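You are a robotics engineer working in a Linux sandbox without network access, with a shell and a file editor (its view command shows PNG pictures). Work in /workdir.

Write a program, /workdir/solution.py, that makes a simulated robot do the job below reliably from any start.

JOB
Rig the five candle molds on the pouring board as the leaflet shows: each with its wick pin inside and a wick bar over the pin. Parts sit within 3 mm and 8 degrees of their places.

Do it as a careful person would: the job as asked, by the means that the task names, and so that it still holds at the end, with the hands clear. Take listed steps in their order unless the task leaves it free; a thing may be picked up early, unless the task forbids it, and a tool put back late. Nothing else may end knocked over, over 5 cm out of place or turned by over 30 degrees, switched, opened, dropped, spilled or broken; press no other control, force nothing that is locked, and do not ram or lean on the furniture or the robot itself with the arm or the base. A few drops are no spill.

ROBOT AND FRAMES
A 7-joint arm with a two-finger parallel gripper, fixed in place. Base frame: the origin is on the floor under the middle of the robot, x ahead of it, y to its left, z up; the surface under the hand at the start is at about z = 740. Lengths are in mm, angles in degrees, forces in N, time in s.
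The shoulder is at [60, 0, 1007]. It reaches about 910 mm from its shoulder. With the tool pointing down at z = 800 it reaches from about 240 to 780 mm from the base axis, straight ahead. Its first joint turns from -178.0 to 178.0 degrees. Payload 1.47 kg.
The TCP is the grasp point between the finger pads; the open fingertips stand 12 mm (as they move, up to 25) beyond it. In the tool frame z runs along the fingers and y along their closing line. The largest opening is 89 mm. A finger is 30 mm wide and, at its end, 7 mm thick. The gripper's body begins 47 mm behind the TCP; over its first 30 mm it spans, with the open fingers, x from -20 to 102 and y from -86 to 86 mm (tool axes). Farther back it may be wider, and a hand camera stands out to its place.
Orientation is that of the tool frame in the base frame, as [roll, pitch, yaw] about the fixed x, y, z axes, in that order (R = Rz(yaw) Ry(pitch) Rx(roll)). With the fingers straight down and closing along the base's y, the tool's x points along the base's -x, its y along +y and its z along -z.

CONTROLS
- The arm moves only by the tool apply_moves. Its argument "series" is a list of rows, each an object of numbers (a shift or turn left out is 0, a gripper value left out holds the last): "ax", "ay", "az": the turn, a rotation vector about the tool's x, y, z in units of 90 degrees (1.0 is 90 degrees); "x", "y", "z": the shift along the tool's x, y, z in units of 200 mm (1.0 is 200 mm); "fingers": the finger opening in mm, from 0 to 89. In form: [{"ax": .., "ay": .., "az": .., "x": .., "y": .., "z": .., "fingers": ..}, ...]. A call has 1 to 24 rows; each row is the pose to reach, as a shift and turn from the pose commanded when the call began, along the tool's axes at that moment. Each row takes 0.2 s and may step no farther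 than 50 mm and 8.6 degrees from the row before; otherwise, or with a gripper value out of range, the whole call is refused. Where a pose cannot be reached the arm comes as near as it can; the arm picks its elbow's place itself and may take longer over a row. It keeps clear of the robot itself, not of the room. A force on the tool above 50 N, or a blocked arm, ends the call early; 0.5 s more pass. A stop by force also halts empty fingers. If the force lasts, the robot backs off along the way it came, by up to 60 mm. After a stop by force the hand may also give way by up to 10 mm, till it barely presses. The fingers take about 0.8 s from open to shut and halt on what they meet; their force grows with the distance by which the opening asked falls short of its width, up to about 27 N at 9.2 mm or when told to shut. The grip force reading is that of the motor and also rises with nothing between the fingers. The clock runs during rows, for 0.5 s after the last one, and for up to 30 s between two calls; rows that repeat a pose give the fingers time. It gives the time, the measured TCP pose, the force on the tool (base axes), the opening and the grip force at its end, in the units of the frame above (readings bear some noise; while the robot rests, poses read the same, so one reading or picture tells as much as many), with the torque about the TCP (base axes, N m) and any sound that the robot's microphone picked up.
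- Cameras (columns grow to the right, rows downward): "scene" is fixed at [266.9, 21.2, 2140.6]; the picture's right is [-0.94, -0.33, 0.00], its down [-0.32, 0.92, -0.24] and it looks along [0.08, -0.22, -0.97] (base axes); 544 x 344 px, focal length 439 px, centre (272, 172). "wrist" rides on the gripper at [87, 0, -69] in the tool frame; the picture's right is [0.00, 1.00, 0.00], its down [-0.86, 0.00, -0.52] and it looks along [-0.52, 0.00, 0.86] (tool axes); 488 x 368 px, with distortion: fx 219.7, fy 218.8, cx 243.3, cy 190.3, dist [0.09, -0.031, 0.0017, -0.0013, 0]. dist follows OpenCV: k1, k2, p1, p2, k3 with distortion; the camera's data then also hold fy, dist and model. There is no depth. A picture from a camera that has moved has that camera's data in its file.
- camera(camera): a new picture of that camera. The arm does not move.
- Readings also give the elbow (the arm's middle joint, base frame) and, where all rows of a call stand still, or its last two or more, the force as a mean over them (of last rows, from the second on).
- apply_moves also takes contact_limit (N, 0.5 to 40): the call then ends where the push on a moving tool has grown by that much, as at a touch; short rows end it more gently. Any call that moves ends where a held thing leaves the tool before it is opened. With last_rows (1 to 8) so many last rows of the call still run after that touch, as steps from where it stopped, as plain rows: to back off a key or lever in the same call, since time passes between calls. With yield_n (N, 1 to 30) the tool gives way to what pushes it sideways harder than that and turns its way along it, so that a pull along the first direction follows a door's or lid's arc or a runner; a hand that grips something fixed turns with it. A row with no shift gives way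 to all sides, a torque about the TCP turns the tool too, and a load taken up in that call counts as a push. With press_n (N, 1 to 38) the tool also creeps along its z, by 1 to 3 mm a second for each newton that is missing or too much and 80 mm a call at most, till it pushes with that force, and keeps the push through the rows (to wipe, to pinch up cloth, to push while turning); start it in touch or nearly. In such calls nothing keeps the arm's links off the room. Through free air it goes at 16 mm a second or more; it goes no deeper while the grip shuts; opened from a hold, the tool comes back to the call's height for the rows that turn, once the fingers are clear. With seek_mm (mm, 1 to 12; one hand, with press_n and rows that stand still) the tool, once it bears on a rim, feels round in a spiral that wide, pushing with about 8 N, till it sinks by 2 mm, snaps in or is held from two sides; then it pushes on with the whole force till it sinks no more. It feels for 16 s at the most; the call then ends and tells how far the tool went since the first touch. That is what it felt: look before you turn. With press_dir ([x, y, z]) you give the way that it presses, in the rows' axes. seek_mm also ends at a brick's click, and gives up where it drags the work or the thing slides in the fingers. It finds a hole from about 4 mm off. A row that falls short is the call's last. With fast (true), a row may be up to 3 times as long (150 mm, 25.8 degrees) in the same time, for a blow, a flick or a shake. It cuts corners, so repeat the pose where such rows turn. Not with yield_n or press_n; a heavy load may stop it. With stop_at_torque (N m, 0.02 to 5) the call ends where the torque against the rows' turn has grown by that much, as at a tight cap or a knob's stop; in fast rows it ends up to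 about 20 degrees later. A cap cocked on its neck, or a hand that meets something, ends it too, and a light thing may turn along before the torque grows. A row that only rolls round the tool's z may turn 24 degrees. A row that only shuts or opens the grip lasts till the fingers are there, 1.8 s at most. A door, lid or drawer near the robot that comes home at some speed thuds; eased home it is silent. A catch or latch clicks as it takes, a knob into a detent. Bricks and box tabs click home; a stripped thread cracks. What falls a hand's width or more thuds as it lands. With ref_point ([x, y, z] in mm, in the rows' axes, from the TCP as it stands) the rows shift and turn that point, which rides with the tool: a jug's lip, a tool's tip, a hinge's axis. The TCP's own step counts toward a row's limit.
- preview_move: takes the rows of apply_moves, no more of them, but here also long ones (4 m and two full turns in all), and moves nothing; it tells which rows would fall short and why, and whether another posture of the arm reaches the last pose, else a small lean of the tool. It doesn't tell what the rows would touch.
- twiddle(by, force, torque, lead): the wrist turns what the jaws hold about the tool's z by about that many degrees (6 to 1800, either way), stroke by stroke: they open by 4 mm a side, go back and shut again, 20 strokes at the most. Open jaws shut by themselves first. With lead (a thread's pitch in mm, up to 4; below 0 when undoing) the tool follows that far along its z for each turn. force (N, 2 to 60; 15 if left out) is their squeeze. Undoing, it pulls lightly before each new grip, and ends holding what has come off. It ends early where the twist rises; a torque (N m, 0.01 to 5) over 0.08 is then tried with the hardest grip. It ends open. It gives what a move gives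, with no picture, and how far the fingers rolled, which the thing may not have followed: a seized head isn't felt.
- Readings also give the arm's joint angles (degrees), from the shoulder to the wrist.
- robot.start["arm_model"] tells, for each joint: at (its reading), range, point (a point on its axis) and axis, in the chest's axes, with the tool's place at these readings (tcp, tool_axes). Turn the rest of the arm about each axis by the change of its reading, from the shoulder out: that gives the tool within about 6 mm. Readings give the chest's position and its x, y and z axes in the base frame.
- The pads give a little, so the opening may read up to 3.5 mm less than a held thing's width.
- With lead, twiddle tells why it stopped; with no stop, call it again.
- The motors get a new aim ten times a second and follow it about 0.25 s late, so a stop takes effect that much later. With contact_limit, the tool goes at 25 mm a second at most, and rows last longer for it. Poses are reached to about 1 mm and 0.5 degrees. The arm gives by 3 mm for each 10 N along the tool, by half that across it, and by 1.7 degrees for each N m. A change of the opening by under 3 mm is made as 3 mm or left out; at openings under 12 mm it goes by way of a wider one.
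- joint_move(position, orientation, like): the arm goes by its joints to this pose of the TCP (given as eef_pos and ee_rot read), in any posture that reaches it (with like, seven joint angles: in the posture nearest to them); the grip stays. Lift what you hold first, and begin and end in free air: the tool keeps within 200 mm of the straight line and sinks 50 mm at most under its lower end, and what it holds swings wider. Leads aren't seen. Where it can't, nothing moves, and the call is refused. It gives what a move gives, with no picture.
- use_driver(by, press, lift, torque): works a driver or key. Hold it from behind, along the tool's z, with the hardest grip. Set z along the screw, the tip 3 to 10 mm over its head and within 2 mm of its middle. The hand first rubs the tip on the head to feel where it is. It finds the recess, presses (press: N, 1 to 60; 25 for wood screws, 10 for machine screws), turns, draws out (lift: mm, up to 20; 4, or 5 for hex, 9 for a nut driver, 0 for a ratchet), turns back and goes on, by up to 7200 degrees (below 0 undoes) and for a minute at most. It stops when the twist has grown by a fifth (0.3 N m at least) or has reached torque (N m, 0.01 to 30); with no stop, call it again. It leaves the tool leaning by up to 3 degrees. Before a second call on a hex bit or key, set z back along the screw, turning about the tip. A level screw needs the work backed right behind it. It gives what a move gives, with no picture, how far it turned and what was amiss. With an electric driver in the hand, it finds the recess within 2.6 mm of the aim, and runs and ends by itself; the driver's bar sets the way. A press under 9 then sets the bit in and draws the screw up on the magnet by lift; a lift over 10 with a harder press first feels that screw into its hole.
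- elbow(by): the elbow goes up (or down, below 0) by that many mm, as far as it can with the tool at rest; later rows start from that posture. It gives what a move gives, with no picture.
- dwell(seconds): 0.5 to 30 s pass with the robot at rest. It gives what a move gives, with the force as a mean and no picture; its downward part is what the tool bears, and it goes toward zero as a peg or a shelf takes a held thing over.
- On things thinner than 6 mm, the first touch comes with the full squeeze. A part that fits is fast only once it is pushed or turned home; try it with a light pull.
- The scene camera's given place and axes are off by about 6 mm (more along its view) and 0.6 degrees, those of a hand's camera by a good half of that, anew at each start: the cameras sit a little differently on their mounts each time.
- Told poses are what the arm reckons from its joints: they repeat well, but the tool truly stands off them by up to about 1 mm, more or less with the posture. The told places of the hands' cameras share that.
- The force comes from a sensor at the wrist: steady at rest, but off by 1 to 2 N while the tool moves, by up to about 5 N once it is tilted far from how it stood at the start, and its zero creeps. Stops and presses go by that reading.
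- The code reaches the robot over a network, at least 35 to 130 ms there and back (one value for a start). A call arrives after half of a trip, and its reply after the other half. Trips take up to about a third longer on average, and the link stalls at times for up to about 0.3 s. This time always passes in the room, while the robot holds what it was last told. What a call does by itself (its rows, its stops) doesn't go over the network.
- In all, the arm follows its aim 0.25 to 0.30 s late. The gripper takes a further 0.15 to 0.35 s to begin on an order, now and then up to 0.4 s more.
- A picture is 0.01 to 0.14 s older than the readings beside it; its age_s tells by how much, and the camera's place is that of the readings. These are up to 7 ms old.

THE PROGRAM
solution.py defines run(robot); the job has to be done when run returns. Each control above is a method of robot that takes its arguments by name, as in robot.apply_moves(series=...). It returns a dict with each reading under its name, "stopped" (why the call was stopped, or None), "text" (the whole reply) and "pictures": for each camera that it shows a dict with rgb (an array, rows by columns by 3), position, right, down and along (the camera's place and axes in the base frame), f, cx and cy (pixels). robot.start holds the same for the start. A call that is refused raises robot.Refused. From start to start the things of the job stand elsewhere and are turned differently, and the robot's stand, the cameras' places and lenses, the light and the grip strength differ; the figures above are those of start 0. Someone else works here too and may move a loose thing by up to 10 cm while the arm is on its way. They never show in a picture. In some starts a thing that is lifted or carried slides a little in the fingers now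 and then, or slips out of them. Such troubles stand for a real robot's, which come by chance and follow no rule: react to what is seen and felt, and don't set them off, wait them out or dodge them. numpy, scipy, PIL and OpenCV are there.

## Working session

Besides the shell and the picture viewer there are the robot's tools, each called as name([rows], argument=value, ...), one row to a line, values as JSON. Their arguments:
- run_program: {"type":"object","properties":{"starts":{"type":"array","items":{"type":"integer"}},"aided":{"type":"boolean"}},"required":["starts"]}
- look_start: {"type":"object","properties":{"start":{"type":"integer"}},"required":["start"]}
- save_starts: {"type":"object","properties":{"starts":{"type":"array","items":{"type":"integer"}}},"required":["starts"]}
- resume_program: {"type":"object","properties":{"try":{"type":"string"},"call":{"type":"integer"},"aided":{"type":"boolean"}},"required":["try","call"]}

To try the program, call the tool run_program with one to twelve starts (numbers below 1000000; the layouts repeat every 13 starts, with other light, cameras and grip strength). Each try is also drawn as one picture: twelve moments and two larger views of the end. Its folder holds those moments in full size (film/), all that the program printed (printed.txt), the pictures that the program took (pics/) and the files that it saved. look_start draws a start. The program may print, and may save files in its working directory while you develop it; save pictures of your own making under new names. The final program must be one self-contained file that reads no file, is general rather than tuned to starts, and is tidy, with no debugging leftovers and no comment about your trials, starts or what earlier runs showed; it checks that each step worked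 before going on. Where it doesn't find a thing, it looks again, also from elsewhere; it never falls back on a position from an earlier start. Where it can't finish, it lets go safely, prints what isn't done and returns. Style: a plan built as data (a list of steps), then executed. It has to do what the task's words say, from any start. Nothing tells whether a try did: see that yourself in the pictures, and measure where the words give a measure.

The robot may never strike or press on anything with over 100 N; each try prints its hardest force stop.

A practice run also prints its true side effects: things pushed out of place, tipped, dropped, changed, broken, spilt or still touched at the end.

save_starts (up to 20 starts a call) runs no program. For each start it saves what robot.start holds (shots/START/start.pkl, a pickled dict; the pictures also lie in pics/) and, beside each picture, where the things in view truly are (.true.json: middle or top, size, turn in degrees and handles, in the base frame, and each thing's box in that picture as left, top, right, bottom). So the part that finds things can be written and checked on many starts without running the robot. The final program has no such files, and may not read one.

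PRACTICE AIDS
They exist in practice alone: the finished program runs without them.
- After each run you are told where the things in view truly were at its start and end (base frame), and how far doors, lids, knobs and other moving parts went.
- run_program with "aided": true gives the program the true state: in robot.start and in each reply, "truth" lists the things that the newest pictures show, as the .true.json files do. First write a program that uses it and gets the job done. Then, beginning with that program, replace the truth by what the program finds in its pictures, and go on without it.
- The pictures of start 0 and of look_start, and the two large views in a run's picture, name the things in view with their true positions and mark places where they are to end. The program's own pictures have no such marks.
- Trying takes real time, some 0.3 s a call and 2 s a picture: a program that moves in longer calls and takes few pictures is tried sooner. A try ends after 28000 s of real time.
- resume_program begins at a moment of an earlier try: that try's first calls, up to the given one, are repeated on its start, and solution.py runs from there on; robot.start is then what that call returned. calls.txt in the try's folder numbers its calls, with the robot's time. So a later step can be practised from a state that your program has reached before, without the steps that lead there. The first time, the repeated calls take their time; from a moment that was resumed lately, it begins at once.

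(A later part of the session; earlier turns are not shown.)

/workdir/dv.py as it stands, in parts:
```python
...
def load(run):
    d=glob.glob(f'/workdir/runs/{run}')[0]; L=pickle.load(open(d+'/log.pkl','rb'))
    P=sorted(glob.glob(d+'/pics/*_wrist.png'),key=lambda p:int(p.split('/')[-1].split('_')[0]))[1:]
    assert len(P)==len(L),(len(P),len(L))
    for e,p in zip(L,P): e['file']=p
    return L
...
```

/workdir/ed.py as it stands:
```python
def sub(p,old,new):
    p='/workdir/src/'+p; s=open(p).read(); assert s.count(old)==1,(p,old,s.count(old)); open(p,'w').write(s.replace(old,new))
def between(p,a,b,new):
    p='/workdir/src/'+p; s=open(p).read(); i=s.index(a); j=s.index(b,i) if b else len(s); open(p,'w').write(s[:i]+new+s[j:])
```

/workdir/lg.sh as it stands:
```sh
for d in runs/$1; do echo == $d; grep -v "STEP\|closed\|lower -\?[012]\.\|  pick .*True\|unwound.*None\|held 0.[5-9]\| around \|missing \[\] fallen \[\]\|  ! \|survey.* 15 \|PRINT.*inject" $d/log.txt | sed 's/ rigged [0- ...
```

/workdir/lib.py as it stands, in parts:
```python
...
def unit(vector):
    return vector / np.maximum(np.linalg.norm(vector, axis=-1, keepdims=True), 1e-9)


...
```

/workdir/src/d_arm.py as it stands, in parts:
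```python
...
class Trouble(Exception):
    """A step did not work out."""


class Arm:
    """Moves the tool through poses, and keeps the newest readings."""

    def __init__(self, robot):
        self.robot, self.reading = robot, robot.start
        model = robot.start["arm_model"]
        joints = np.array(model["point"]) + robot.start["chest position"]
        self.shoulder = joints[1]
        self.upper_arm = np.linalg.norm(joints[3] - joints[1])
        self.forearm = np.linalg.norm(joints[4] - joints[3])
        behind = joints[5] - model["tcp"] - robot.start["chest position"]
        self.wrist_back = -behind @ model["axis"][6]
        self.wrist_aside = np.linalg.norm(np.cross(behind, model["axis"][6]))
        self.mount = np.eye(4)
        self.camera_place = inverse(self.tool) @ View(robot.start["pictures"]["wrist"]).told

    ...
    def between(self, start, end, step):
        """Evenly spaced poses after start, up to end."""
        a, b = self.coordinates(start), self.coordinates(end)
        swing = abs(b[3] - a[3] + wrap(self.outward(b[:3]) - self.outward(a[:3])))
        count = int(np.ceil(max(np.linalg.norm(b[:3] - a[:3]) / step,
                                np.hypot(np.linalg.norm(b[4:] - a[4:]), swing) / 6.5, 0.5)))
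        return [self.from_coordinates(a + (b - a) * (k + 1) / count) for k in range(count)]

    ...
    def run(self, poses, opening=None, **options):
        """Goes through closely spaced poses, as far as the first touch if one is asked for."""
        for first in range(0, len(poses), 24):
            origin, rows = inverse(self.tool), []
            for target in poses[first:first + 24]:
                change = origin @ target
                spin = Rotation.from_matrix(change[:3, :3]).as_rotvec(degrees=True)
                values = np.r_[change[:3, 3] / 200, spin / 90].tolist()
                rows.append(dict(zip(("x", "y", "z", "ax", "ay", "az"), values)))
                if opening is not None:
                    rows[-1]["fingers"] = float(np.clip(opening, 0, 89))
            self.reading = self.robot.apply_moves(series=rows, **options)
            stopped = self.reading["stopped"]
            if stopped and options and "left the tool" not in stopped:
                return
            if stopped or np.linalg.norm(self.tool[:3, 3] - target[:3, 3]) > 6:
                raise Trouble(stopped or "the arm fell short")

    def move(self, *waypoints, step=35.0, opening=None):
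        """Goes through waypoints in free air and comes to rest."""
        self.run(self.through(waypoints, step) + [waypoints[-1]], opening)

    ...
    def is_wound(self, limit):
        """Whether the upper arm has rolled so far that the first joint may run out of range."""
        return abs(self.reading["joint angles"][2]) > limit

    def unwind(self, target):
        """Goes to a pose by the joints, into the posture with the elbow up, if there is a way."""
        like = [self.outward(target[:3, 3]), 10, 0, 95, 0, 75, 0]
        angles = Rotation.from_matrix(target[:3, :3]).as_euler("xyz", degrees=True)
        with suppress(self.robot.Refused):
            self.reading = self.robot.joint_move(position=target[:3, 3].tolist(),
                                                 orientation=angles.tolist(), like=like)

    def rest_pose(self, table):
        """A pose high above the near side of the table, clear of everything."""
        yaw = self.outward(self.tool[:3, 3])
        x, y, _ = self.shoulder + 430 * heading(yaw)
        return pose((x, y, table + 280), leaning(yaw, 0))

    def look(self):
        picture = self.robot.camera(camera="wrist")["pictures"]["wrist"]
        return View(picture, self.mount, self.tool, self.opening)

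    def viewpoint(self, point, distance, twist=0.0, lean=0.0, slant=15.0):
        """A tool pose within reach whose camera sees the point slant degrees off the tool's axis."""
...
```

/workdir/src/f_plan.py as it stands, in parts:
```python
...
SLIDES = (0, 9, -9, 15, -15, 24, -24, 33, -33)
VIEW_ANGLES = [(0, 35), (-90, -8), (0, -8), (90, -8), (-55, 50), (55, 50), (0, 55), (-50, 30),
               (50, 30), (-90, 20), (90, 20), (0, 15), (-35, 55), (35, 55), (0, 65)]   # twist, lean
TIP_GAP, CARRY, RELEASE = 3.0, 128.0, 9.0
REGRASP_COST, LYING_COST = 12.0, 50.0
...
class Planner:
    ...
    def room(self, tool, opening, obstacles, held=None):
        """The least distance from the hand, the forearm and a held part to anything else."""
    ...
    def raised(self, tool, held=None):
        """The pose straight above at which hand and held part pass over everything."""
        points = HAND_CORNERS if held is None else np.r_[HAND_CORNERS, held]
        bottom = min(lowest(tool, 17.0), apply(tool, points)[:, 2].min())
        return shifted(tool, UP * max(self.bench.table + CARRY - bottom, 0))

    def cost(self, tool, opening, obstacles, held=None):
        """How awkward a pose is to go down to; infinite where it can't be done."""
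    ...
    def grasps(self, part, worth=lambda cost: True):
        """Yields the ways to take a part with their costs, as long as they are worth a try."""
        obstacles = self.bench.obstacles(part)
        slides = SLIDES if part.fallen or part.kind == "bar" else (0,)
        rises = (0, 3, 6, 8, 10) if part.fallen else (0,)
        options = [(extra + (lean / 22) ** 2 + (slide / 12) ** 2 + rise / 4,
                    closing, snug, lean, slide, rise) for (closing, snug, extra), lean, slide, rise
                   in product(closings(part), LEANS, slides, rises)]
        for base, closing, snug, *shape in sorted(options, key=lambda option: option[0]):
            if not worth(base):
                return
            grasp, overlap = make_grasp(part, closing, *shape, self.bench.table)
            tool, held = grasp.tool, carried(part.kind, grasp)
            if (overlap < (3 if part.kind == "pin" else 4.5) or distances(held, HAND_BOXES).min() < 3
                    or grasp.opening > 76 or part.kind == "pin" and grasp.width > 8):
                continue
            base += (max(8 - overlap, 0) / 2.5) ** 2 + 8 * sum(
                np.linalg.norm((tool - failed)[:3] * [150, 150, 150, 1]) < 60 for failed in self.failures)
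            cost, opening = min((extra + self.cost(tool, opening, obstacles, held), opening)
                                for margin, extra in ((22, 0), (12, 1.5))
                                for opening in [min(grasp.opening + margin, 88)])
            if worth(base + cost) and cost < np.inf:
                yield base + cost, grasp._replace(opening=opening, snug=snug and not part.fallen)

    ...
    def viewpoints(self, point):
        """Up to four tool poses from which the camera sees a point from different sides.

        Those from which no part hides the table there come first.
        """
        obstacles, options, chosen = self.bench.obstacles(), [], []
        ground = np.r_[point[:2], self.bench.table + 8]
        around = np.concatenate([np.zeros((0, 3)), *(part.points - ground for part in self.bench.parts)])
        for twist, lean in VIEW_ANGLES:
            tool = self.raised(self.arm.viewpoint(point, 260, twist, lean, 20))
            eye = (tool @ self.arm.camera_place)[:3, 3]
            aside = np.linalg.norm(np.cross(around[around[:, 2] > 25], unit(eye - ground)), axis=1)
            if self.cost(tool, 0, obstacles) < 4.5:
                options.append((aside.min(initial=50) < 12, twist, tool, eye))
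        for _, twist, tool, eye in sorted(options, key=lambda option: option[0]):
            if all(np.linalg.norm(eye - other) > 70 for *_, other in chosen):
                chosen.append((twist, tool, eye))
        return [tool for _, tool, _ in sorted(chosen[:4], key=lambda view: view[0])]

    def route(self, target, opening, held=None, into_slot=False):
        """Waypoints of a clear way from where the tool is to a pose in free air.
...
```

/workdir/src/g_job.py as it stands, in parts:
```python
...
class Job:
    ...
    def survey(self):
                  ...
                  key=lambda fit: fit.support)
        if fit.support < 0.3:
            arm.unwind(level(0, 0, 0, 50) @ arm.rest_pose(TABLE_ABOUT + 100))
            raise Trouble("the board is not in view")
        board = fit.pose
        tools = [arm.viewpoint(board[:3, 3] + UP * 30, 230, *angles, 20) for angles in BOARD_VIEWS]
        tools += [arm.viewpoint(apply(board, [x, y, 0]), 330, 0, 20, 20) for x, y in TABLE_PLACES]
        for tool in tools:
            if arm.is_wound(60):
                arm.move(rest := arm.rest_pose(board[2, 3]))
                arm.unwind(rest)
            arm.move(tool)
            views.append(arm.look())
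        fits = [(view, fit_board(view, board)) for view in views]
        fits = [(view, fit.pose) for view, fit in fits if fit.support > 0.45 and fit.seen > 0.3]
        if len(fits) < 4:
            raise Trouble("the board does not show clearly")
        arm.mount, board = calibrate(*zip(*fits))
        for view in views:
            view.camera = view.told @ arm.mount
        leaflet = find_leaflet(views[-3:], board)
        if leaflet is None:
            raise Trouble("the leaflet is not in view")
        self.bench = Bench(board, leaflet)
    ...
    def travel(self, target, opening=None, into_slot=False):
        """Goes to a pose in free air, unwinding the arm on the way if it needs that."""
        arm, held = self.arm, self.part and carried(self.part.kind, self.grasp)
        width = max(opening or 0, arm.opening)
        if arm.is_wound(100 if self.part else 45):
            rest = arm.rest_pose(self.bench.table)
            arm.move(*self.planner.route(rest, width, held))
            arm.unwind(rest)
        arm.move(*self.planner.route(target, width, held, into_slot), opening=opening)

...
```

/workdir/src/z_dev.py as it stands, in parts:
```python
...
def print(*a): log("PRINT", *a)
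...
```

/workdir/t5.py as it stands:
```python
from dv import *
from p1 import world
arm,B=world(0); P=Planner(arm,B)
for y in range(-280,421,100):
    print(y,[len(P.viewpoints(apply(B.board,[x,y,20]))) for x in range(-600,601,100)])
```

run_program(starts=[100,101,102,103,104,105,106,107,108,109,110,111], aided=true)

```text
start 100: the program ran to its end; ended at 878 s after 449 calls; force stops 0; side effects: none; picture: runs/016_start100/film.png
truly, at the start (base frame, mm): wick pin middle [363.0, -706.0, 784.0], turned 119.0 degrees; wick pin middle [346.0, -371.0, 784.0], turned 125.0 degrees; wick pin middle [143.0, -591.0, 784.0], turned -17.0 degrees; wick pin middle [389.0, -610.0, 784.0], turned 129.0 degrees; wick pin middle [400.0, -296.0, 784.0], turned 93.0 degrees; hexagonal mold middle [572.0, -484.0, 772.0], turned 124.0 degrees; round mold middle [718.0, -323.0, 772.0], turned 92.0 degrees; diamond mold middle [879.0, -190.0, 772.0], turned -151.0 degrees; oval mold middle [454.0, -343.0, 772.0], turned 179.0 degrees; square mold middle [316.0, -303.0, 772.0], turned 65.0 degrees; wick bar middle [470.0, -123.0, 746.0], turned -164.0 degrees; wick bar middle [532.0, -156.0, 746.0], turned 89.0 degrees; wick bar middle [211.0, -510.0, 746.0], turned -4.0 degrees; wick bar middle [218.0, -349.0, 746.0], turned -34.0 degrees; wick bar middle [269.0, -447.0, 746.0], turned -33.0 degrees
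truly, at the end (base frame, mm): 
[205] PRINT round in the round seat: stopped in row 8: the held thing left the tool; the commanded pose is now
[253] PRINT round in the round seat: stopped in row 8: the held thing left the tool; the commanded pose is now
[449] PRINT All five molds are rigged.

start 101: the program ran to its end; ended at 651 s after 371 calls; force stops 0; side effects: none; picture: runs/016_start101/film.png
truly, at the start (base frame, mm): wick pin middle [617.0, 105.0, 784.0], turned 148.0 degrees; wick pin middle [633.0, -300.0, 784.0], turned 65.0 degrees; wick pin middle [511.0, -210.0, 784.0], turned 139.0 degrees; wick pin middle [598.0, -405.0, 784.0], turned 152.0 degrees; wick pin middle [783.0, -221.0, 784.0], turned -178.0 degrees; hexagonal mold middle [488.0, 158.0, 772.0], turned -53.0 degrees; round mold middle [597.0, 410.0, 772.0], turned -21.0 degrees; diamond mold middle [507.0, 344.0, 772.0], turned -45.0 degrees; oval mold middle [783.0, 261.0, 772.0], turned 126.0 degrees; square mold middle [524.0, 66.0, 772.0], turned -88.0 degrees; wick bar middle [561.0, -26.0, 746.0], turned -19.0 degrees; wick bar middle [570.0, -110.0, 746.0], turned -107.0 degrees; wick bar middle [563.0, -228.0, 746.0], turned -74.0 degrees; wick bar middle [452.0, -18.0, 746.0], turned 73.0 degrees; wick bar middle [790.0, 4.0, 746.0], turned 106.0 degrees
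truly, at the end (base frame, mm): hexagonal mold middle [694.0, 181.0, 793.0], turned -30.0 degrees; round mold middle [694.0, 100.0, 793.0], turned -6.0 degrees; diamond mold middle [695.0, 20.0, 793.0], turned -90.0 degrees; oval mold middle [694.0, -61.0, 793.0], turned 90.0 degrees; square mold middle [695.0, -140.0, 793.0], turned 180.0 degrees; wick bar middle [694.0, -60.0, 832.0], turned 0.0 degrees; wick bar middle [694.0, 101.0, 832.0], turned -180.0 degrees; wick bar middle [695.0, -140.0, 832.0], turned 0.0 degrees; wick bar middle [694.0, 20.0, 832.0], turned 0.0 degrees; wick bar middle [694.0, 181.0, 832.0], turned 180.0 degrees
[33] PRINT make room: the bar is not between the fingers
[371] PRINT All five molds are rigged.

start 102: the program ran to its end; ended at 651 s after 352 calls; force stops 0; side effects: none; picture: runs/016_start102/film.png
truly, at the start (base frame, mm): wick pin middle [617.0, -215.0, 784.0], turned -46.0 degrees; wick pin middle [688.0, -352.0, 784.0], turned 63.0 degrees; wick pin middle [811.0, -242.0, 784.0], turned 146.0 degrees; wick pin middle [371.0, -117.0, 784.0], turned 20.0 degrees; wick pin middle [544.0, 90.0, 784.0], turned 179.0 degrees; hexagonal mold middle [501.0, 449.0, 772.0], turned 50.0 degrees; round mold middle [523.0, 224.0, 772.0], turned -82.0 degrees; diamond mold middle [426.0, 232.0, 772.0], turned 165.0 degrees; oval mold middle [485.0, 5.0, 772.0], turned 16.0 degrees; square mold middle [746.0, 248.0, 772.0], turned 49.0 degrees; wick bar middle [742.0, -28.0, 746.0], turned -175.0 degrees; wick bar middle [513.0, -135.0, 746.0], turned 58.0 degrees; wick bar middle [494.0, -327.0, 746.0], turned -176.0 degrees; wick bar middle [683.0, -247.0, 746.0], turned 117.0 degrees;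 wick bar middle [754.0, 99.0, 746.0], turned 61.0 degrees
truly, at the end (base frame, mm): wick pin middle [643.0, -10.0, 805.0], turned 35.0 degrees; hexagonal mold middle [644.0, 230.0, 793.0], turned 90.0 degrees; round mold middle [644.0, 150.0, 793.0], turned -67.0 degrees; diamond mold middle [644.0, 69.0, 793.0], turned 90.0 degrees; oval mold middle [643.0, -10.0, 793.0], turned -90.0 degrees; square mold middle [644.0, -90.0, 793.0], turned -90.0 degrees; wick bar middle [644.0, -90.0, 832.0], turned -180.0 degrees; wick bar middle [644.0, 150.0, 832.0], turned 0.0 degrees; wick bar middle [644.0, -11.0, 832.0], turned 179.0 degrees; wick bar middle [644.0, 70.0, 832.0], turned 180.0 degrees; wick bar middle [644.0, 230.0, 832.0], turned 0.0 degrees
[352] PRINT All five molds are rigged.

start 103: the program ran to its end; ended at 676 s after 382 calls; force stops 0; side effects: none; picture: runs/016_start103/film.png
truly, at the start (base frame, mm): wick pin middle [201.0, -525.0, 784.0], turned -118.0 degrees; wick pin middle [131.0, -756.0, 784.0], turned 59.0 degrees; wick pin middle [416.0, -592.0, 784.0], turned 138.0 degrees; wick pin middle [293.0, -779.0, 784.0], turned -165.0 degrees; wick pin middle [178.0, -616.0, 784.0], turned 20.0 degrees; hexagonal mold middle [188.0, -436.0, 772.0], turned 133.0 degrees; round mold middle [440.0, -310.0, 772.0], turned -123.0 degrees; diamond mold middle [472.0, -127.0, 772.0], turned 58.0 degrees; oval mold middle [710.0, -205.0, 772.0], turned 114.0 degrees; square mold middle [298.0, -353.0, 772.0], turned 50.0 degrees; wick bar middle [360.0, -326.0, 746.0], turned 108.0 degrees; wick bar middle [398.0, -222.0, 746.0], turned -170.0 degrees; wick bar middle [509.0, -558.0, 746.0], turned -131.0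 degrees; wick bar middle [95.0, -690.0, 746.0], turned 67.0 degrees; wick bar middle [269.0, -422.0, 746.0], turned -49.0 degrees
truly, at the end (base frame, mm): hexagonal mold middle [547.0, -363.0, 793.0], turned -135.0 degrees; round mold middle [491.0, -420.0, 793.0], turned -78.0 degrees; diamond mold middle [434.0, -476.0, 793.0], turned 45.0 degrees; oval mold middle [378.0, -533.0, 793.0], turned 45.0 degrees; square mold middle [321.0, -590.0, 793.0], turned -45.0 degrees; wick bar middle [378.0, -533.0, 832.0], turned 135.0 degrees; wick bar middle [435.0, -477.0, 832.0], turned 135.0 degrees; wick bar middle [548.0, -363.0, 832.0], turned -45.0 degrees; wick bar middle [491.0, -420.0, 832.0], turned 135.0 degrees; wick bar middle [321.0, -590.0, 832.0], turned -45.0 degrees
[143] PRINT square in the square seat: the square is not between the fingers
[382] PRINT All five molds are rigged.

start 104: the program ran to its end; ended at 957 s after 497 calls; force stops 0; side effects: none; picture: runs/016_start104/film.png
truly, at the start (base frame, mm): wick pin middle [302.0, -351.0, 784.0], turned 156.0 degrees; wick pin middle [226.0, -712.0, 784.0], turned -151.0 degrees; wick pin middle [250.0, -446.0, 784.0], turned 103.0 degrees; wick pin middle [425.0, -625.0, 784.0], turned -65.0 degrees; wick pin middle [130.0, -446.0, 784.0], turned 8.0 degrees; hexagonal mold middle [352.0, -445.0, 772.0], turned -174.0 degrees; round mold middle [591.0, -22.0, 772.0], turned 112.0 degrees; diamond mold middle [672.0, -200.0, 772.0], turned -128.0 degrees; oval mold middle [710.0, -311.0, 772.0], turned -93.0 degrees; square mold middle [328.0, -127.0, 772.0], turned 90.0 degrees; wick bar middle [425.0, -341.0, 746.0], turned -51.0 degrees; wick bar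 middle [528.0, -181.0, 746.0], turned 123.0 degrees; wick bar middle [217.0, -580.0, 746.0], turned 69.0 degrees; wick bar middle [352.0, -249.0, 746.0], turned 140.0 degrees; wick bar middle [79.0, -501.0, 746.0], turned -11.0 degrees
truly, at the end (base frame, mm): 
[94] PRINT pin in the round seat: stopped in row 5: the held thing left the tool; the commanded pose is now th
[263] PRINT round in the round seat: the round is not as it was seen
[341] PRINT bar in the oval seat: stopped in row 4: the held thing left the tool; the commanded pose is now th
[431] PRINT bar in the round seat: stopped in row 10: the held thing left the tool; the commanded pose is now 
[497] PRINT All five molds are rigged.

start 105: the program ran to its end; ended at 1212 s after 576 calls; force stops 1, the hardest at 50 N; side effects: none; picture: runs/016_start105/film.png
truly, at the start (base frame, mm): wick pin middle [269.0, -319.0, 784.0], turned -162.0 degrees; wick pin middle [386.0, -685.0, 784.0], turned 167.0 degrees; wick pin middle [399.0, -281.0, 784.0], turned 93.0 degrees; wick pin middle [251.0, -447.0, 784.0], turned 84.0 degrees; wick pin middle [308.0, -464.0, 784.0], turned -91.0 degrees; hexagonal mold middle [579.0, -53.0, 772.0], turned 170.0 degrees; round mold middle [740.0, -241.0, 772.0], turned 111.0 degrees; diamond mold middle [713.0, -143.0, 772.0], turned 131.0 degrees; oval mold middle [546.0, -502.0, 772.0], turned 12.0 degrees; square mold middle [504.0, -157.0, 772.0], turned 26.0 degrees; wick bar middle [210.0, -543.0, 746.0], turned 48.0 degrees; wick bar middle [348.0, -352.0, 746.0], turned -155.0 degrees; wick bar middle [602.0, -436.0, 746.0], turned -36.0 degrees; wick bar middle [376.0, -772.0, 746.0], turned 144.0 degrees; wick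 bar middle [221.0, -627.0, 746.0], turned -71.0 degrees
truly, at the end (base frame, mm): wick pin middle [126.0, -493.0, 784.0], turned -125.0 degrees; hexagonal mold middle [579.0, -53.0, 772.0], turned 170.0 degrees; round mold middle [526.0, -384.0, 793.0], turned 126.0 degrees; diamond mold middle [470.0, -442.0, 793.0], turned 45.0 degrees; oval mold middle [413.0, -498.0, 793.0], turned -135.0 degrees; square mold middle [356.0, -555.0, 793.0], turned -135.0 degrees; wick bar middle [414.0, -498.0, 832.0], turned 135.0 degrees; wick bar middle [470.0, -441.0, 832.0], turned 135.0 degrees; wick bar middle [526.0, -384.0, 832.0], turned -45.0 degrees; wick bar middle [376.0, -772.0, 746.0], turned 144.0 degrees; wick bar middle [358.0, -556.0, 832.0], turned -45.0 degrees
264] PRINT pin in the hexagon seat: the arm fell short
[270] PRINT pin in the hexagon seat: the arm fell short
[276] PRINT square in the square seat: the arm fell short
[296] PRINT square in the square seat: stopped in row 4: the held thing left the tool; the commanded pose is n
[396] PRINT bar in the square seat: stopped in row 9: the held thing left the tool; the commanded pose is now 
[409] PRINT pick up a fallen part: stopped in row 4: the held thing left the tool; the commanded pose is now t
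[440] PRINT pick up a fallen part: the arm fell short
[576] PRINT Not done: pin in the hexagon seat.
[576] PRINT Not done: hexagon in the hexagon seat.
[576] PRINT Not done: bar in the hexagon seat.

start 106: the program ran to its end; ended at 670 s after 370 calls; force stops 0; side effects: none; picture: runs/016_start106/film.png
truly, at the start (base frame, mm): wick pin middle [348.0, -371.0, 784.0], turned 96.0 degrees; wick pin middle [263.0, -315.0, 784.0], turned 171.0 degrees; wick pin middle [295.0, -466.0, 784.0], turned -128.0 degrees; wick pin middle [271.0, -567.0, 784.0], turned 103.0 degrees; wick pin middle [411.0, -660.0, 784.0], turned 109.0 degrees; hexagonal mold middle [724.0, -197.0, 772.0], turned -109.0 degrees; round mold middle [831.0, -151.0, 772.0], turned -85.0 degrees; diamond mold middle [531.0, 14.0, 772.0], turned -156.0 degrees; oval mold middle [583.0, -122.0, 772.0], turned -149.0 degrees; square mold middle [699.0, -334.0, 772.0], turned 85.0 degrees; wick bar middle [603.0, -453.0, 746.0], turned 80.0 degrees; wick bar middle [259.0, -231.0, 746.0], turned 90.0 degrees; wick bar middle [141.0, -422.0, 746.0], turned 96.0 degrees; wick bar middle [460.0, -178.0, 746.0], turned -36.0 degrees; wick bar middle [166.0, -616.0, 746.0], turned -111.0 degrees
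truly, at the end (base frame, mm): hexagonal mold middle [618.0, -293.0, 793.0], turned -75.0 degrees; round mold middle [561.0, -350.0, 793.0], turned -56.0 degrees; diamond mold middle [505.0, -406.0, 793.0], turned -135.0 degrees; oval mold middle [448.0, -463.0, 793.0], turned 45.0 degrees; square mold middle [392.0, -519.0, 793.0], turned 45.0 degrees; wick bar middle [618.0, -293.0, 832.0], turned 135.0 degrees; wick bar middle [562.0, -349.0, 832.0], turned 136.0 degrees; wick bar middle [392.0, -519.0, 832.0], turned 135.0 degrees; wick bar middle [449.0, -463.0, 832.0], turned -46.0 degrees; wick bar middle [505.0, -406.0, 832.0], turned -45.0 degrees
[370] PRINT All five molds are rigged.

start 107: the program ran to its end; ended at 604 s after 354 calls; force stops 0; side effects: none; picture: runs/016_start107/film.png
truly, at the start (base frame, mm): wick pin middle [199.0, -406.0, 784.0], turned -1.0 degrees; wick pin middle [165.0, -496.0, 784.0], turned 180.0 degrees; wick pin middle [273.0, -616.0, 784.0], turned -18.0 degrees; wick pin middle [435.0, -618.0, 784.0], turned 111.0 degrees; wick pin middle [128.0, -662.0, 784.0], turned 19.0 degrees; hexagonal mold middle [524.0, -137.0, 772.0], turned 152.0 degrees; round mold middle [752.0, -342.0, 772.0], turned -73.0 degrees; diamond mold middle [675.0, -143.0, 772.0], turned 10.0 degrees; oval mold middle [604.0, -207.0, 772.0], turned 141.0 degrees; square mold middle [408.0, -177.0, 772.0], turned 95.0 degrees; wick bar middle [449.0, -259.0, 746.0], turned -87.0 degrees; wick bar middle [402.0, -343.0, 746.0], turned -153.0 degrees; wick bar middle [279.0, -435.0, 746.0], turned -176.0 degrees; wick bar middle [251.0, -334.0, 746.0], turned 50.0 degrees; wick bar middle [533.0, -508.0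, 746.0], turned 132.0 degrees
truly, at the end (base frame, mm): hexagonal mold middle [583.0, -328.0, 793.0], turned 165.0 degrees; diamond mold middle [470.0, -441.0, 793.0], turned 45.0 degrees; oval mold middle [413.0, -498.0, 793.0], turned 44.0 degrees; square mold middle [356.0, -555.0, 793.0], turned -45.0 degrees; wick bar middle [413.0, -498.0, 832.0], turned -45.0 degrees; wick bar middle [583.0, -328.0, 832.0], turned 135.0 degrees; wick bar middle [470.0, -442.0, 832.0], turned 135.0 degrees; wick bar middle [357.0, -554.0, 832.0], turned 135.0 degrees
[354] PRINT All five molds are rigged.

start 108: the program ran to its end; ended at 807 s after 413 calls; force stops 0; side effects: none; picture: runs/016_start108/film.png
truly, at the start (base frame, mm): wick pin middle [838.0, -362.0, 784.0], turned -50.0 degrees; wick pin middle [502.0, -118.0, 784.0], turned -109.0 degrees; wick pin middle [616.0, -419.0, 784.0], turned 3.0 degrees; wick pin middle [434.0, -166.0, 784.0], turned -174.0 degrees; wick pin middle [447.0, -236.0, 784.0], turned -6.0 degrees; hexagonal mold middle [430.0, -68.0, 772.0], turned 10.0 degrees; round mold middle [795.0, 298.0, 772.0], turned -140.0 degrees; diamond mold middle [495.0, 186.0, 772.0], turned 176.0 degrees; oval mold middle [755.0, 102.0, 772.0], turned -98.0 degrees; square mold middle [740.0, -21.0, 772.0], turned -94.0 degrees; wick bar middle [569.0, -1.0, 746.0], turned -65.0 degrees; wick bar middle [510.0, -254.0, 746.0], turned 141.0 degrees; wick bar middle [447.0, -351.0, 746.0], turned 64.0 degrees; wick bar middle [515.0, 5.0, 746.0], turned -76.0 degrees; wick bar middle [752.0, -223.0, 746.0], turned -102.0 degrees
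truly, at the end (base frame, mm): wick pin middle [644.0, -110.0, 805.0], turned 9.0 degrees; hexagonal mold middle [644.0, 130.0, 793.0], turned 90.0 degrees; round mold middle [644.0, 50.0, 793.0], turned -95.0 degrees; diamond mold middle [644.0, -30.0, 793.0], turned 90.0 degrees; oval mold middle [644.0, -110.0, 793.0], turned 90.0 degrees; square mold middle [644.0, -190.0, 793.0], turned -179.0 degrees; wick bar middle [644.0, 130.0, 832.0], turned -1.0 degrees; wick bar middle [644.0, -190.0, 832.0], turned 180.0 degrees; wick bar middle [644.0, -110.0, 832.0], turned -180.0 degrees; wick bar middle [644.0, -30.0, 832.0], turned 0.0 degrees; wick bar middle [644.0, 50.0, 832.0], turned 0.0 degrees
[33] PRINT make room: the bar is not between the fingers
[190] PRINT diamond in the diamond seat: stopped in row 8: the held thing left the tool; the commanded pose is
[413] PRINT All five molds are rigged.

start 109: the program ran to its end; ended at 655 s after 371 calls; force stops 0; side effects: none; picture: runs/016_start109/film.png
truly, at the start (base frame, mm): wick pin middle [411.0, -768.0, 784.0], turned -44.0 degrees; wick pin middle [229.0, -403.0, 784.0], turned 92.0 degrees; wick pin middle [321.0, -461.0, 784.0], turned 154.0 degrees; wick pin middle [148.0, -660.0, 784.0], turned -53.0 degrees; wick pin middle [311.0, -682.0, 784.0], turned -138.0 degrees; hexagonal mold middle [581.0, -472.0, 772.0], turned -56.0 degrees; round mold middle [400.0, -353.0, 772.0], turned -101.0 degrees; diamond mold middle [657.0, -114.0, 772.0], turned -178.0 degrees; oval mold middle [501.0, -225.0, 772.0], turned -28.0 degrees; square mold middle [317.0, -191.0, 772.0], turned 50.0 degrees; wick bar middle [505.0, -542.0, 746.0], turned -103.0 degrees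; wick bar middle [62.0, -554.0, 746.0], turned 27.0 degrees; wick bar middle [292.0, -308.0, 746.0], turned 24.0 degrees; wick bar middle [260.0, -487.0, 746.0], turned -24.0 degrees; wick bar middle [168.0, -409.0, 746.0], turned 139.0 degrees
truly, at the end (base frame, mm): hexagonal mold middle [582.0, -328.0, 793.0], turned -15.0 degrees; round mold middle [526.0, -384.0, 793.0], turned -71.0 degrees; diamond mold middle [470.0, -441.0, 793.0], turned -135.0 degrees; oval mold middle [413.0, -498.0, 793.0], turned -135.0 degrees; square mold middle [356.0, -555.0, 793.0], turned -45.0 degrees; wick bar middle [357.0, -554.0, 832.0], turned -45.0 degrees; wick bar middle [470.0, -441.0, 832.0], turned 135.0 degrees; wick bar middle [527.0, -384.0, 832.0], turned -45.0 degrees; wick bar middle [583.0, -328.0, 832.0], turned -45.0 degrees; wick bar middle [413.0, -498.0, 832.0], turned 135.0 degrees
[221] PRINT hexagon in the hexagon seat: the hexagon is not between the fingers
[371] PRINT All five molds are rigged.

start 110: the program ran to its end; ended at 588 s after 338 calls; force stops 0; side effects: none; picture: runs/016_start110/film.png
truly, at the start (base frame, mm): wick pin middle [335.0, -637.0, 784.0], turned 60.0 degrees; wick pin middle [250.0, -616.0, 784.0], turned -43.0 degrees; wick pin middle [150.0, -457.0, 784.0], turned -59.0 degrees; wick pin middle [218.0, -564.0, 784.0], turned 126.0 degrees; wick pin middle [225.0, -464.0, 784.0], turned 21.0 degrees; hexagonal mold middle [517.0, -265.0, 772.0], turned -5.0 degrees; round mold middle [718.0, -70.0, 772.0], turned -87.0 degrees; diamond mold middle [744.0, -241.0, 772.0], turned 60.0 degrees; oval mold middle [649.0, -403.0, 772.0], turned 105.0 degrees; square mold middle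 [340.0, -421.0, 772.0], turned -63.0 degrees; wick bar middle [498.0, -173.0, 746.0], turned -166.0 degrees; wick bar middle [360.0, -239.0, 746.0], turned -135.0 degrees; wick bar middle [545.0, -505.0, 746.0], turned -123.0 degrees; wick bar middle [314.0, -325.0, 746.0], turned -73.0 degrees; wick bar middle [395.0, -295.0, 746.0], turned -13.0 degrees
truly, at the end (base frame, mm): wick pin middle [391.0, -519.0, 805.0], turned 141.0 degrees; hexagonal mold middle [619.0, -293.0, 793.0], turned 45.0 degrees; round mold middle [561.0, -349.0, 793.0], turned -87.0 degrees; diamond mold middle [504.0, -406.0, 793.0], turned 45.0 degrees; oval mold middle [449.0, -463.0, 793.0], turned 45.0 degrees; square mold middle [392.0, -519.0, 793.0], turned -135.0 degrees; wick bar middle [505.0, -406.0, 832.0], turned 135.0 degrees; wick bar middle [561.0, -349.0, 832.0], turned 135.0 degrees; wick bar middle [618.0, -293.0, 832.0], turned -45.0 degrees; wick bar middle [392.0, -519.0, 832.0], turned -45.0 degrees; wick bar middle [449.0, -463.0, 832.0], turned -45.0 degrees
[338] PRINT All five molds are rigged.

start 111: the program ran to its end; ended at 841 s after 455 calls; force stops 0; side effects: none; picture: runs/016_start111/film.png
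truly, at the start (base frame, mm): wick pin middle [237.0, -677.0, 784.0], turned -148.0 degrees; wick pin middle [314.0, -725.0, 784.0], turned -24.0 degrees; wick pin middle [443.0, -573.0, 784.0], turned -137.0 degrees; wick pin middle [198.0, -611.0, 784.0], turned 10.0 degrees; wick pin middle [162.0, -377.0, 784.0], turned -141.0 degrees; hexagonal mold middle [716.0, -261.0, 772.0], turned -107.0 degrees; round mold middle [763.0, -431.0, 772.0], turned 170.0 degrees; diamond mold middle [501.0, -77.0, 772.0], turned -149.0 degrees; oval mold middle [569.0, -237.0, 772.0], turned -98.0 degrees; square mold middle [405.0, -217.0, 772.0], turned -45.0 degrees; wick bar middle [560.0, -492.0, 746.0], turned -36.0 degrees; wick bar middle [380.0, -337.0, 746.0], turned 112.0 degrees; wick bar middle [228.0, -313.0, 746.0], turned -4.0 degrees; wick bar middle [188.0, -513.0, 746.0], turned -137.0 degrees; wick bar middle [254.0, -406.0, 746.0], turned -149.0 degrees
truly, at the end (base frame, mm): 
[142] PRINT square in the square seat: the hand met something above the square
[182] PRINT square in the square seat: stopped in row 8: the held thing left the tool; the commanded pose is n
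[259] PRINT round in the round seat: stopped in row 10: the held thing left the tool; the commanded pose is no
[455] PRINT All five molds are rigged.
```

```bash
cd /workdir && sh lg.sh '016_start105' 70; ls runs/016_start105; 
```

```text
== runs/016_start105
[28]  pick bar@[97, -91, 6] [-26.  -0. -10.   0.] 15 False
[128] PRINT pin in the hexagon seat: stopped in row 7: the held thing left the tool
[137]   search pin 4 1.54 [-49, -47, 23] 77
[137]   missing [] fallen ['pin@[-49, -47, 23] tilt77'] 
[137]  pick pin@[-49, -47, 23] tilt77 [23.  0.  0.  0.] 5 False
[142] PRINT pick up a fallen part: the fingers did not close on the pin
[154]   search pin 4 1.57 [-56, -49, 22] 78
[154]   missing [] fallen ['pin@[-56, -49, 22] tilt78'] 
[163]   search pin 4 1.53 [-56, -49, 22] 78
[163]   missing [] fallen ['pin@[-56, -49, 22] tilt78'] 
[163]  pick pin@[-56, -49, 22] tilt78 [22.  0.  0.  0.] 5 False
[166] PRINT pick up a fallen part: stopped in row 1: the force on the tool passed its limit at 50 N (the readings are from after t
[178]   search pin 4 1.48 [-58, -47, 23] 76
[178]   missing [] fallen ['pin@[-58, -47, 23] tilt76'] 
[187]   search pin 4 1.55 [-58, -47, 23] 76
[187]   missing [] fallen ['pin@[-58, -47, 23] tilt76'] 
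[187]  pick pin@[-58, -47, 23] tilt76 [19.  0.  0.  0.] 4 False
[205]   search pin 4 1.41 [-274, 219, 9] 96
[205]   missing [] fallen ['pin@[-274, 219, 9] tilt96'] 
[214]   missing [] fallen ['pin@[-274, 219, 9] tilt96'] 
[214]  pick pin@[-274, 219, 9] tilt96 [ -0.   0. -50.   0.] 5 False
[237]   search pin 4 2.44 [-279, 207, 43] 1
[246] PRINT pin in the hexagon seat: the arm fell short
[252] PRINT pin in the hexagon seat: the arm fell short
[258] PRINT pin in the hexagon seat: the arm fell short
[264] PRINT pin in the hexagon seat: the arm fell short
[270] PRINT pin in the hexagon seat: the arm fell short
[276] PRINT square in the square seat: the arm fell short
[296] PRINT square in the square seat: stopped in row 4: the held thing left the tool
[310]   search square 4 1.53 [225, 175, 32] 1
[396] PRINT bar in the square seat: stopped in row 9: the held thing left the tool
[405]   search bar 4 2.0 [252, 145, 13] 87
[405]   missing [] fallen ['bar@[252, 145, 13] tilt87'] 
[405]  pick bar@[252, 145, 13] tilt87 [ 83. -14.   0.   0.] 67 False
[409] PRINT pick up a fallen part: stopped in row 4: the held thing left the tool
[422]   search bar 4 2.41 [261, 119, 5] 87
[422]   missing [] fallen ['bar@[261, 119, 5] tilt87'] 
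[433]   search bar 4 2.4 [261, 119, 6] 85
[433]   missing [] fallen ['bar@[261, 119, 6] tilt85'] 
[433]  pick bar@[261, 119, 6] tilt85 [-95.   1.  10.   0.] 67 False
[440] PRINT pick up a fallen part: the arm fell short
[458]   search bar 4 2.27 [238, 134, 6] 2
[576] PRINT Not done: pin in the hexagon seat.
[576] PRINT Not done: hexagon in the hexagon seat.
[576] PRINT Not done: bar in the hexagon seat.
calls.txt
film
film.png
log.pkl
log.txt
pics
printed.txt
solution.py
```

View /workdir/runs/016_start105/film.png

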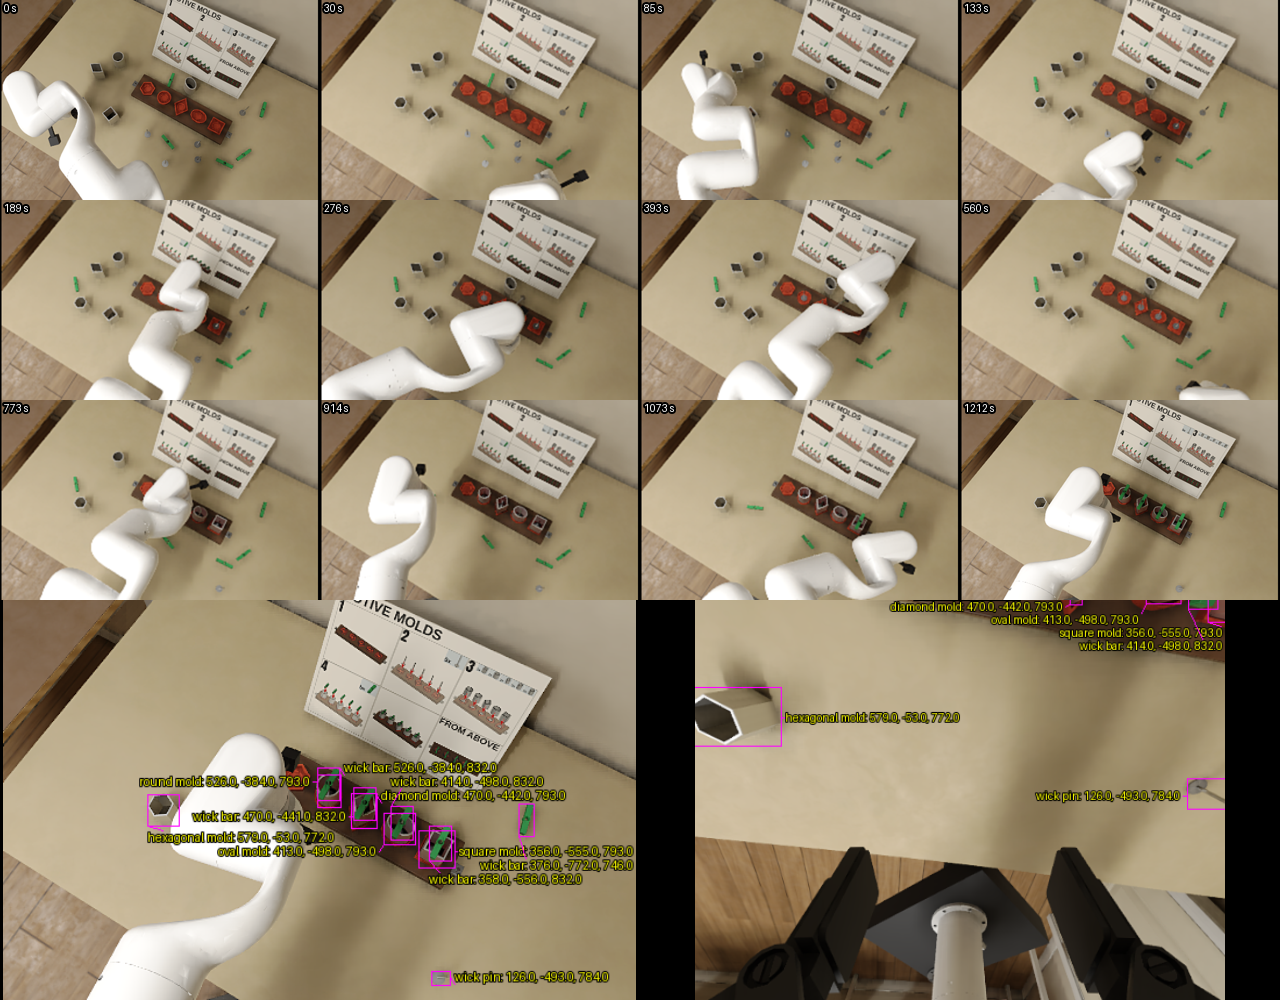

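```bash
cd /workdir && awk -F'[][]' '$2>=212 && $2<=290' runs/016_start105/log.txt | cut -c1-140 | head -60; python - <<'E'
from dv import *
L=load('016_start105')
for e in L:
    if 195<e['n']<285 or 430<e['n']<450: print(e['n'],e['name'][:18],np.round(e['reading']['joint angles']),e['tool'][:3,3].round())
E
sed -n '240,247p' runs/016_start105/calls.txt | cut -c1-300
```

```text
[214]   missing [] fallen ['pin@[-274, 219, 9] tilt96'] rigged 4 leads []
[214] STEP pick up a fallen part
[214]  pick pin@[-274, 219, 9] tilt96 [ -0.   0. -50.   0.] 5 False
[218]   closed 4.8
[221]   lower -0.3 [58. -0. 40.  0.] [0.0, -0.8, 0.3]
[224] STEP take stock
[224]  around [-279, 207, 1]
[229]   unwound [-86. -10.   0. 118.  -0.  71.  -0.] None 537.4
[233]   unwound [-69.  -9.   1. 118.   0.  71.  -0.] None 545.5
[237]   search pin 4 2.44 [-279, 207, 43] 1
[237]   missing [] fallen [] rigged 4 leads []
[237] STEP take stock
[237]  around [-274, 219, 9]
[245]   missing [] fallen [] rigged 4 leads []
[245] STEP pin in the hexagon seat
[245]  pick pin@[-279, 207, 44] [7. 0. 0. 0.] 5 True
[246] PRINT pin in the hexagon seat: the arm fell short
[246] STEP free the hand
[247] STEP take stock
[247]  around [-318, 343, 249]
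[251]   missing [] fallen [] rigged 4 leads []
[251] STEP pin in the hexagon seat
[251]  pick pin@[-279, 207, 44] [7. 0. 0. 0.] 5 True
[252] PRINT pin in the hexagon seat: the arm fell short
[252] STEP free the hand
[253] STEP take stock
[253]  around [-318, 344, 252]
[257]   missing [] fallen [] rigged 4 leads []
[257] STEP pin in the hexagon seat
[257]  pick pin@[-279, 207, 44] [7. 0. 0. 0.] 5 True
[258] PRINT pin in the hexagon seat: the arm fell short
[258] STEP free the hand
[259] STEP take stock
[259]  around [-317, 346, 257]
[263]   missing [] fallen [] rigged 4 leads []
[263] STEP pin in the hexagon seat
[263]  pick pin@[-279, 207, 44] [7. 0. 0. 0.] 5 True
[264] PRINT pin in the hexagon seat: the arm fell short
[264] STEP free the hand
[265] STEP take stock
[265]  around [-317, 346, 259]
[269]   missing [] fallen [] rigged 4 leads []
[269] STEP pin in the hexagon seat
[269]  pick pin@[-279, 207, 44] [7. 0. 0. 0.] 5 True
[270] PRINT pin in the hexagon seat: the arm fell short
[270] STEP free the hand
[271] STEP take stock
[271]  around [-319, 347, 273]
[275]   missing [] fallen [] rigged 4 leads []
[275] STEP square in the square seat
[275]  pick square@[225, 177, 32] [-44.   0.   0.   0.] 44 True
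[276] PRINT square in the square seat: the arm fell short
[276] STEP free the hand
[277] STEP take stock
[277]  around [-319, 347, 275]
[280]   unwound [-93.  -9.  -5. 118.  -1.  71.   1.] None 618.0
[284]   unwound [-81.  -9.   0. 118.   0.  71.   0.] None 626.0
[288]   missing [] fallen [] rigged 4 leads []
[288] STEP square in the square seat
[288]  pick square@[225, 177, 32] [-44.   0.   0.   0.] 44 True
199 look_around<g [-78.  14. -12. 106.  12.  62.  77.] [ 100. -527.  933.]
201 look_around<g [-72. -16. -19. 160. -37.   1.  28.] [ 114. -424.  905.]
203 look_around<g [-56.  28. -34.  88.  15.  76. -10.] [ 130. -550.  932.]
205 look_around<g [-55.  14. -24. 106.  -3.  61. -84.] [ 154. -520.  933.]
208 look_around<g [-38.  44. -33.  65.  31.  79.  72.] [ 440. -532.  934.]
210 look_around<g [-32.   7. -18. 137.  15.   2. -12.] [ 401. -438.  905.]
212 look_around<g [-43.  48. -18.  53.  14.  84.  -6.] [ 468. -526.  934.]
214 look_around<g [-43.  40.  -6.  65.  -4.  75. -85.] [ 482. -499.  934.]
227 look_around<g [-40.  12. -52. 113.  20.  62.  71.] [  99. -495.  934.]
231 look_around<g [-110.    6.   64.  135.  -64.   66.  133.] [ 224. -402.  896.]
235 look_around<g [-76.  18.  -7.  98.   2.  72.  -2.] [ 128. -518.  933.]
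237 look_around<g [-76.   8.  -0. 114.  -9.  60. -79.] [ 153. -488.  934.]
240 look_around<g [-69.   6. -21. 117.  12.  60.  77.] [  94. -483.  933.]
242 look_around<g [-46.   1.  -0. 138. -60.  62. 132.] [ 220. -391.  896.]
244 look_around<g [   6.  -49. -115.  109. -170.  -47.   82.] [   3. -419.  896.]
282 look_around<g [-130.  -27.   72.  150.  -34.   48.  118.] [ 116. -362.  896.]
431 look_around<g [-18.  21.   0.  94.  -0.  73.   0.] [ 571. -169.  933.]
433 look_around<g [-21.  10.  10. 110. -11.  61. -77.] [ 554. -136.  934.]
240 562.2 s camera
241 565.3 s apply_moves
242 565.5 s camera
243 570.0 s apply_moves
244 570.2 s camera
245 573.0 s apply_moves
246 574.5 s apply_moves
247 576.6 s dwell
```

```bash
cd /workdir && python - <<'E'
from ed import *
sub('d_arm.py','''    """A step did not work out."""
''','''    """A step did not work out."""


class Stalled(Trouble):
    """The arm fell short of a pose, though nothing was in its way."""
''')
sub('d_arm.py','''            if stopped or np.linalg.norm(self.tool[:3, 3] - target[:3, 3]) > 6:
                raise Trouble(stopped or "the arm fell short")''','''            if stopped:
                raise Trouble(stopped)
            if np.linalg.norm(self.tool[:3, 3] - target[:3, 3]) > 6:
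                self.stalled = True
                raise Stalled("the arm fell short")''')
sub('d_arm.py','''        self.mount = np.eye(4)
''','''        self.mount, self.stalled = np.eye(4), False
''')
sub('d_arm.py','''        """Whether the upper arm has rolled so far that the first joint may run out of range."""
        return abs(self.reading["joint angles"][2]) > limit''','''        """Whether upper arm or forearm have rolled so far that a joint may run out of range."""
        upper_arm, _, forearm = self.reading["joint angles"][2:5]
        return self.stalled or abs(upper_arm) > limit or abs(forearm) > limit + 55''')
sub('d_arm.py','''        with suppress(self.robot.Refused):
''','''        self.stalled = False
        with suppress(self.robot.Refused):
''')
sub('g_job.py','''            arm.move(*self.planner.route(rest, width, held))
''','''            with suppress(Stalled):
                arm.move(*self.planner.route(rest, width, held))
''')
sub('g_job.py','''            if arm.is_wound(60):
                arm.move(rest := arm.rest_pose(board[2, 3]))
                arm.unwind(rest)
            arm.move(tool)
            views.append(arm.look())''','''            if arm.is_wound(60):
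                rest = arm.rest_pose(board[2, 3])
                with suppress(Stalled):
                    arm.move(rest)
                arm.unwind(rest)
            with suppress(Stalled):
                arm.move(tool)
            views.append(arm.look())''')
between('f_plan.py','VIEW_ANGLES =','TIP_GAP,','''VIEW_ANGLES = [(0, 35), (-90, -8), (0, -8), (90, -8), (-55, 50), (55, 50), (0, 55), (-45, -8), (45, -8),
               (-50, 30), (50, 30), (-90, 20), (90, 20), (0, 15), (-35, 55), (35, 55), (0, 65)]
''')
between('f_plan.py','        ground = np.r_[point[:2], self.bench.table + 8]','        for _, twist, tool, eye in','''        ground = np.r_[point[:2], self.bench.table + 8]
        around = np.concatenate([np.zeros((0, 3))] + [part.points - ground for part in self.bench.parts
                                                      if np.linalg.norm((part.middle - ground)[:2]) > 22])
        # Near the base, a steep lean would twist the wrist over.
        steepest = 35 if np.linalg.norm((point - self.arm.shoulder)[:2]) < 640 else 90
        for twist, lean in VIEW_ANGLES:
            tool = self.raised(self.arm.viewpoint(point, 260, twist, lean, 20))
            eye = (tool @ self.arm.camera_place)[:3, 3]
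            aside = np.linalg.norm(np.cross(around[around[:, 2] > 25], unit(eye - ground)), axis=1)
            if lean <= steepest and self.cost(tool, 0, obstacles) < 4.5:
                options.append((aside.min(initial=50) < 12, twist, tool, eye))
''')
sub('f_plan.py','''            if worth(base + cost) and cost < np.inf:
''','''            if worth(base + cost) and cost < np.inf and self.room(tool, grasp.width, obstacles) > 1.5:
''')
E
sh build.sh; python t5.py; sh lg.sh '016_start10[0478]' 30; sh lg.sh '016_start111' 30
```

```text
-280 [0, 1, 2, 4, 4, 4, 4, 4, 4, 4, 2, 1, 1]
-180 [1, 4, 4, 4, 4, 4, 4, 4, 4, 4, 4, 4, 2]
-80 [4, 4, 4, 4, 4, 4, 4, 4, 4, 4, 4, 4, 4]
20 [4, 4, 4, 4, 4, 4, 4, 4, 4, 4, 4, 4, 4]
120 [4, 4, 4, 4, 4, 4, 4, 4, 4, 4, 4, 4, 4]
220 [4, 4, 4, 4, 4, 4, 4, 4, 4, 4, 4, 4, 4]
320 [4, 4, 4, 4, 4, 4, 4, 4, 4, 4, 4, 4, 4]
420 [4, 4, 4, 4, 4, 4, 4, 4, 4, 4, 4, 4, 4]
== runs/016_start100
[42]   lower 3.2 [-7.  1. -0.  0.] [-0.3, -0.2, 0.2]
[61]   lower 3.1 [ 0. -1.  0.  0.] [-0.4, -0.1, 1.0]
[175]   lower -9.4 [ -0.   0. -40.   0.] [0.8, -0.3, -0.8]
[205] PRINT round in the round seat: stopped in row 8: the held thing left the tool
[216]   search round 4 1.9 [191, -120, 25] 89
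[216]   missing [] fallen ['round@[191, -120, 25] tilt89'] 
[216]  pick round@[191, -120, 25] tilt89 [ 29.  -0. -40.   0.] 48 False
[234]   search round 4 1.26 [280, 211, 32] 0
[253] PRINT round in the round seat: stopped in row 8: the held thing left the tool
[262]   search round 4 2.14 [257, 194, 24] 90
[262]   missing [] fallen ['round@[257, 194, 24] tilt90'] 
[262]  pick round@[257, 194, 24] tilt90 [-87.  -0.  30.   0.] 48 False
[283]   search round 4 1.28 [280, 209, 32] 0
[449] PRINT All five molds are rigged.
== runs/016_start104
[94] PRINT pin in the round seat: stopped in row 5: the held thing left the tool
[103]   search pin 4 1.44 [0, -102, 10] 94
[103]   missing [] fallen ['pin@[0, -102, 10] tilt94'] 
[103]  pick pin@[0, -102, 10] tilt94 [ 23.  -0. -10.   0.] 4 False
[123]   search pin 4 1.29 [-204, 161, 9] 96
[123]   missing [] fallen ['pin@[-204, 161, 9] tilt96'] 
[131]   missing [] fallen ['pin@[-204, 161, 9] tilt96'] 
[131]  pick pin@[-204, 161, 9] tilt96 [-0.  0. 30.  0.] 4 False
[156]   search pin 4 2.5 [-199, 169, 43] 0
[263] PRINT round in the round seat: the round is not as it was seen
[272]   search round 4 1.32 [382, 211, 32] 0
[341] PRINT bar in the oval seat: stopped in row 4: the held thing left the tool
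[350]   search bar 4 2.28 [-239, 67, 7] 90
[350]   missing [] fallen ['bar@[-239, 67, 7] tilt90'] 
[350]  pick bar@[-239, 67, 7] tilt90 [-120.    2.   10.    0.] 67 False
[371]   search bar 4 2.32 [-238, 133, 6] 1
[431] PRINT bar in the round seat: stopped in row 10: the held thing left the tool
[440]   search bar 4 2.18 [-86, 146, 5] 3
[497] PRINT All five molds are rigged.
== runs/016_start107
[354] PRINT All five molds are rigged.
== runs/016_start108
[33] PRINT make room: the bar is not between the fingers
[45]   search bar 4 2.2 [-271, -68, 7] 3
[133]   held 0.0 [0. 0. 0.]
[135]   held 0.0 [0. 0. 0.]
[138]   held 0.0 [0. 0. 0.]
[190] PRINT diamond in the diamond seat: stopped in row 8: the held thing left the tool
[199]   search diamond 4 0.82 [426, 65, 22] 90
[199]   missing ['diamond']  leads [[426, 65, 22]]
[208]   search diamond 4 2.57 [414, 66, 20] 90
[208]   missing [] fallen ['diamond@[414, 66, 20] tilt90'] 
[208]  pick diamond@[414, 66, 20] tilt90 [-46. -19. -48.   0.] 41 False
[229]   search diamond 4 1.46 [320, 127, 33] 0
[413] PRINT All five molds are rigged.
== runs/016_start111
[142] PRINT square in the square seat: the hand met something above the square
[154]   gone ['square@[162, 204, 32]']
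[154]   search square 4 0.22 [324, 321, 33] 84
[154]   missing ['square']  
[165]   search square 4 0.7 [96, 228, 32] 2
[165]   missing ['square']  leads [[96, 228, 32]]
[174]   search square 4 1.44 [94, 227, 32] 1
[182] PRINT square in the square seat: stopped in row 8: the held thing left the tool
[191]   search square 4 1.49 [108, 239, 32] 1
[259] PRINT round in the round seat: stopped in row 10: the held thing left the tool
[268]   search round 4 2.16 [1, -89, 24] 88
[268]   missing [] fallen ['round@[1, -89, 24] tilt88'] 
[268]  pick round@[1, -89, 24] tilt88 [96.  0. 20.  0.] 48 False
[276]   lower 5.6 [-63.   0. -72.   0.] [-0.8, -0.9, 0.7]
[289]   search round 4 1.3 [237, 130, 32] 0
[455] PRINT All five molds are rigged.
```

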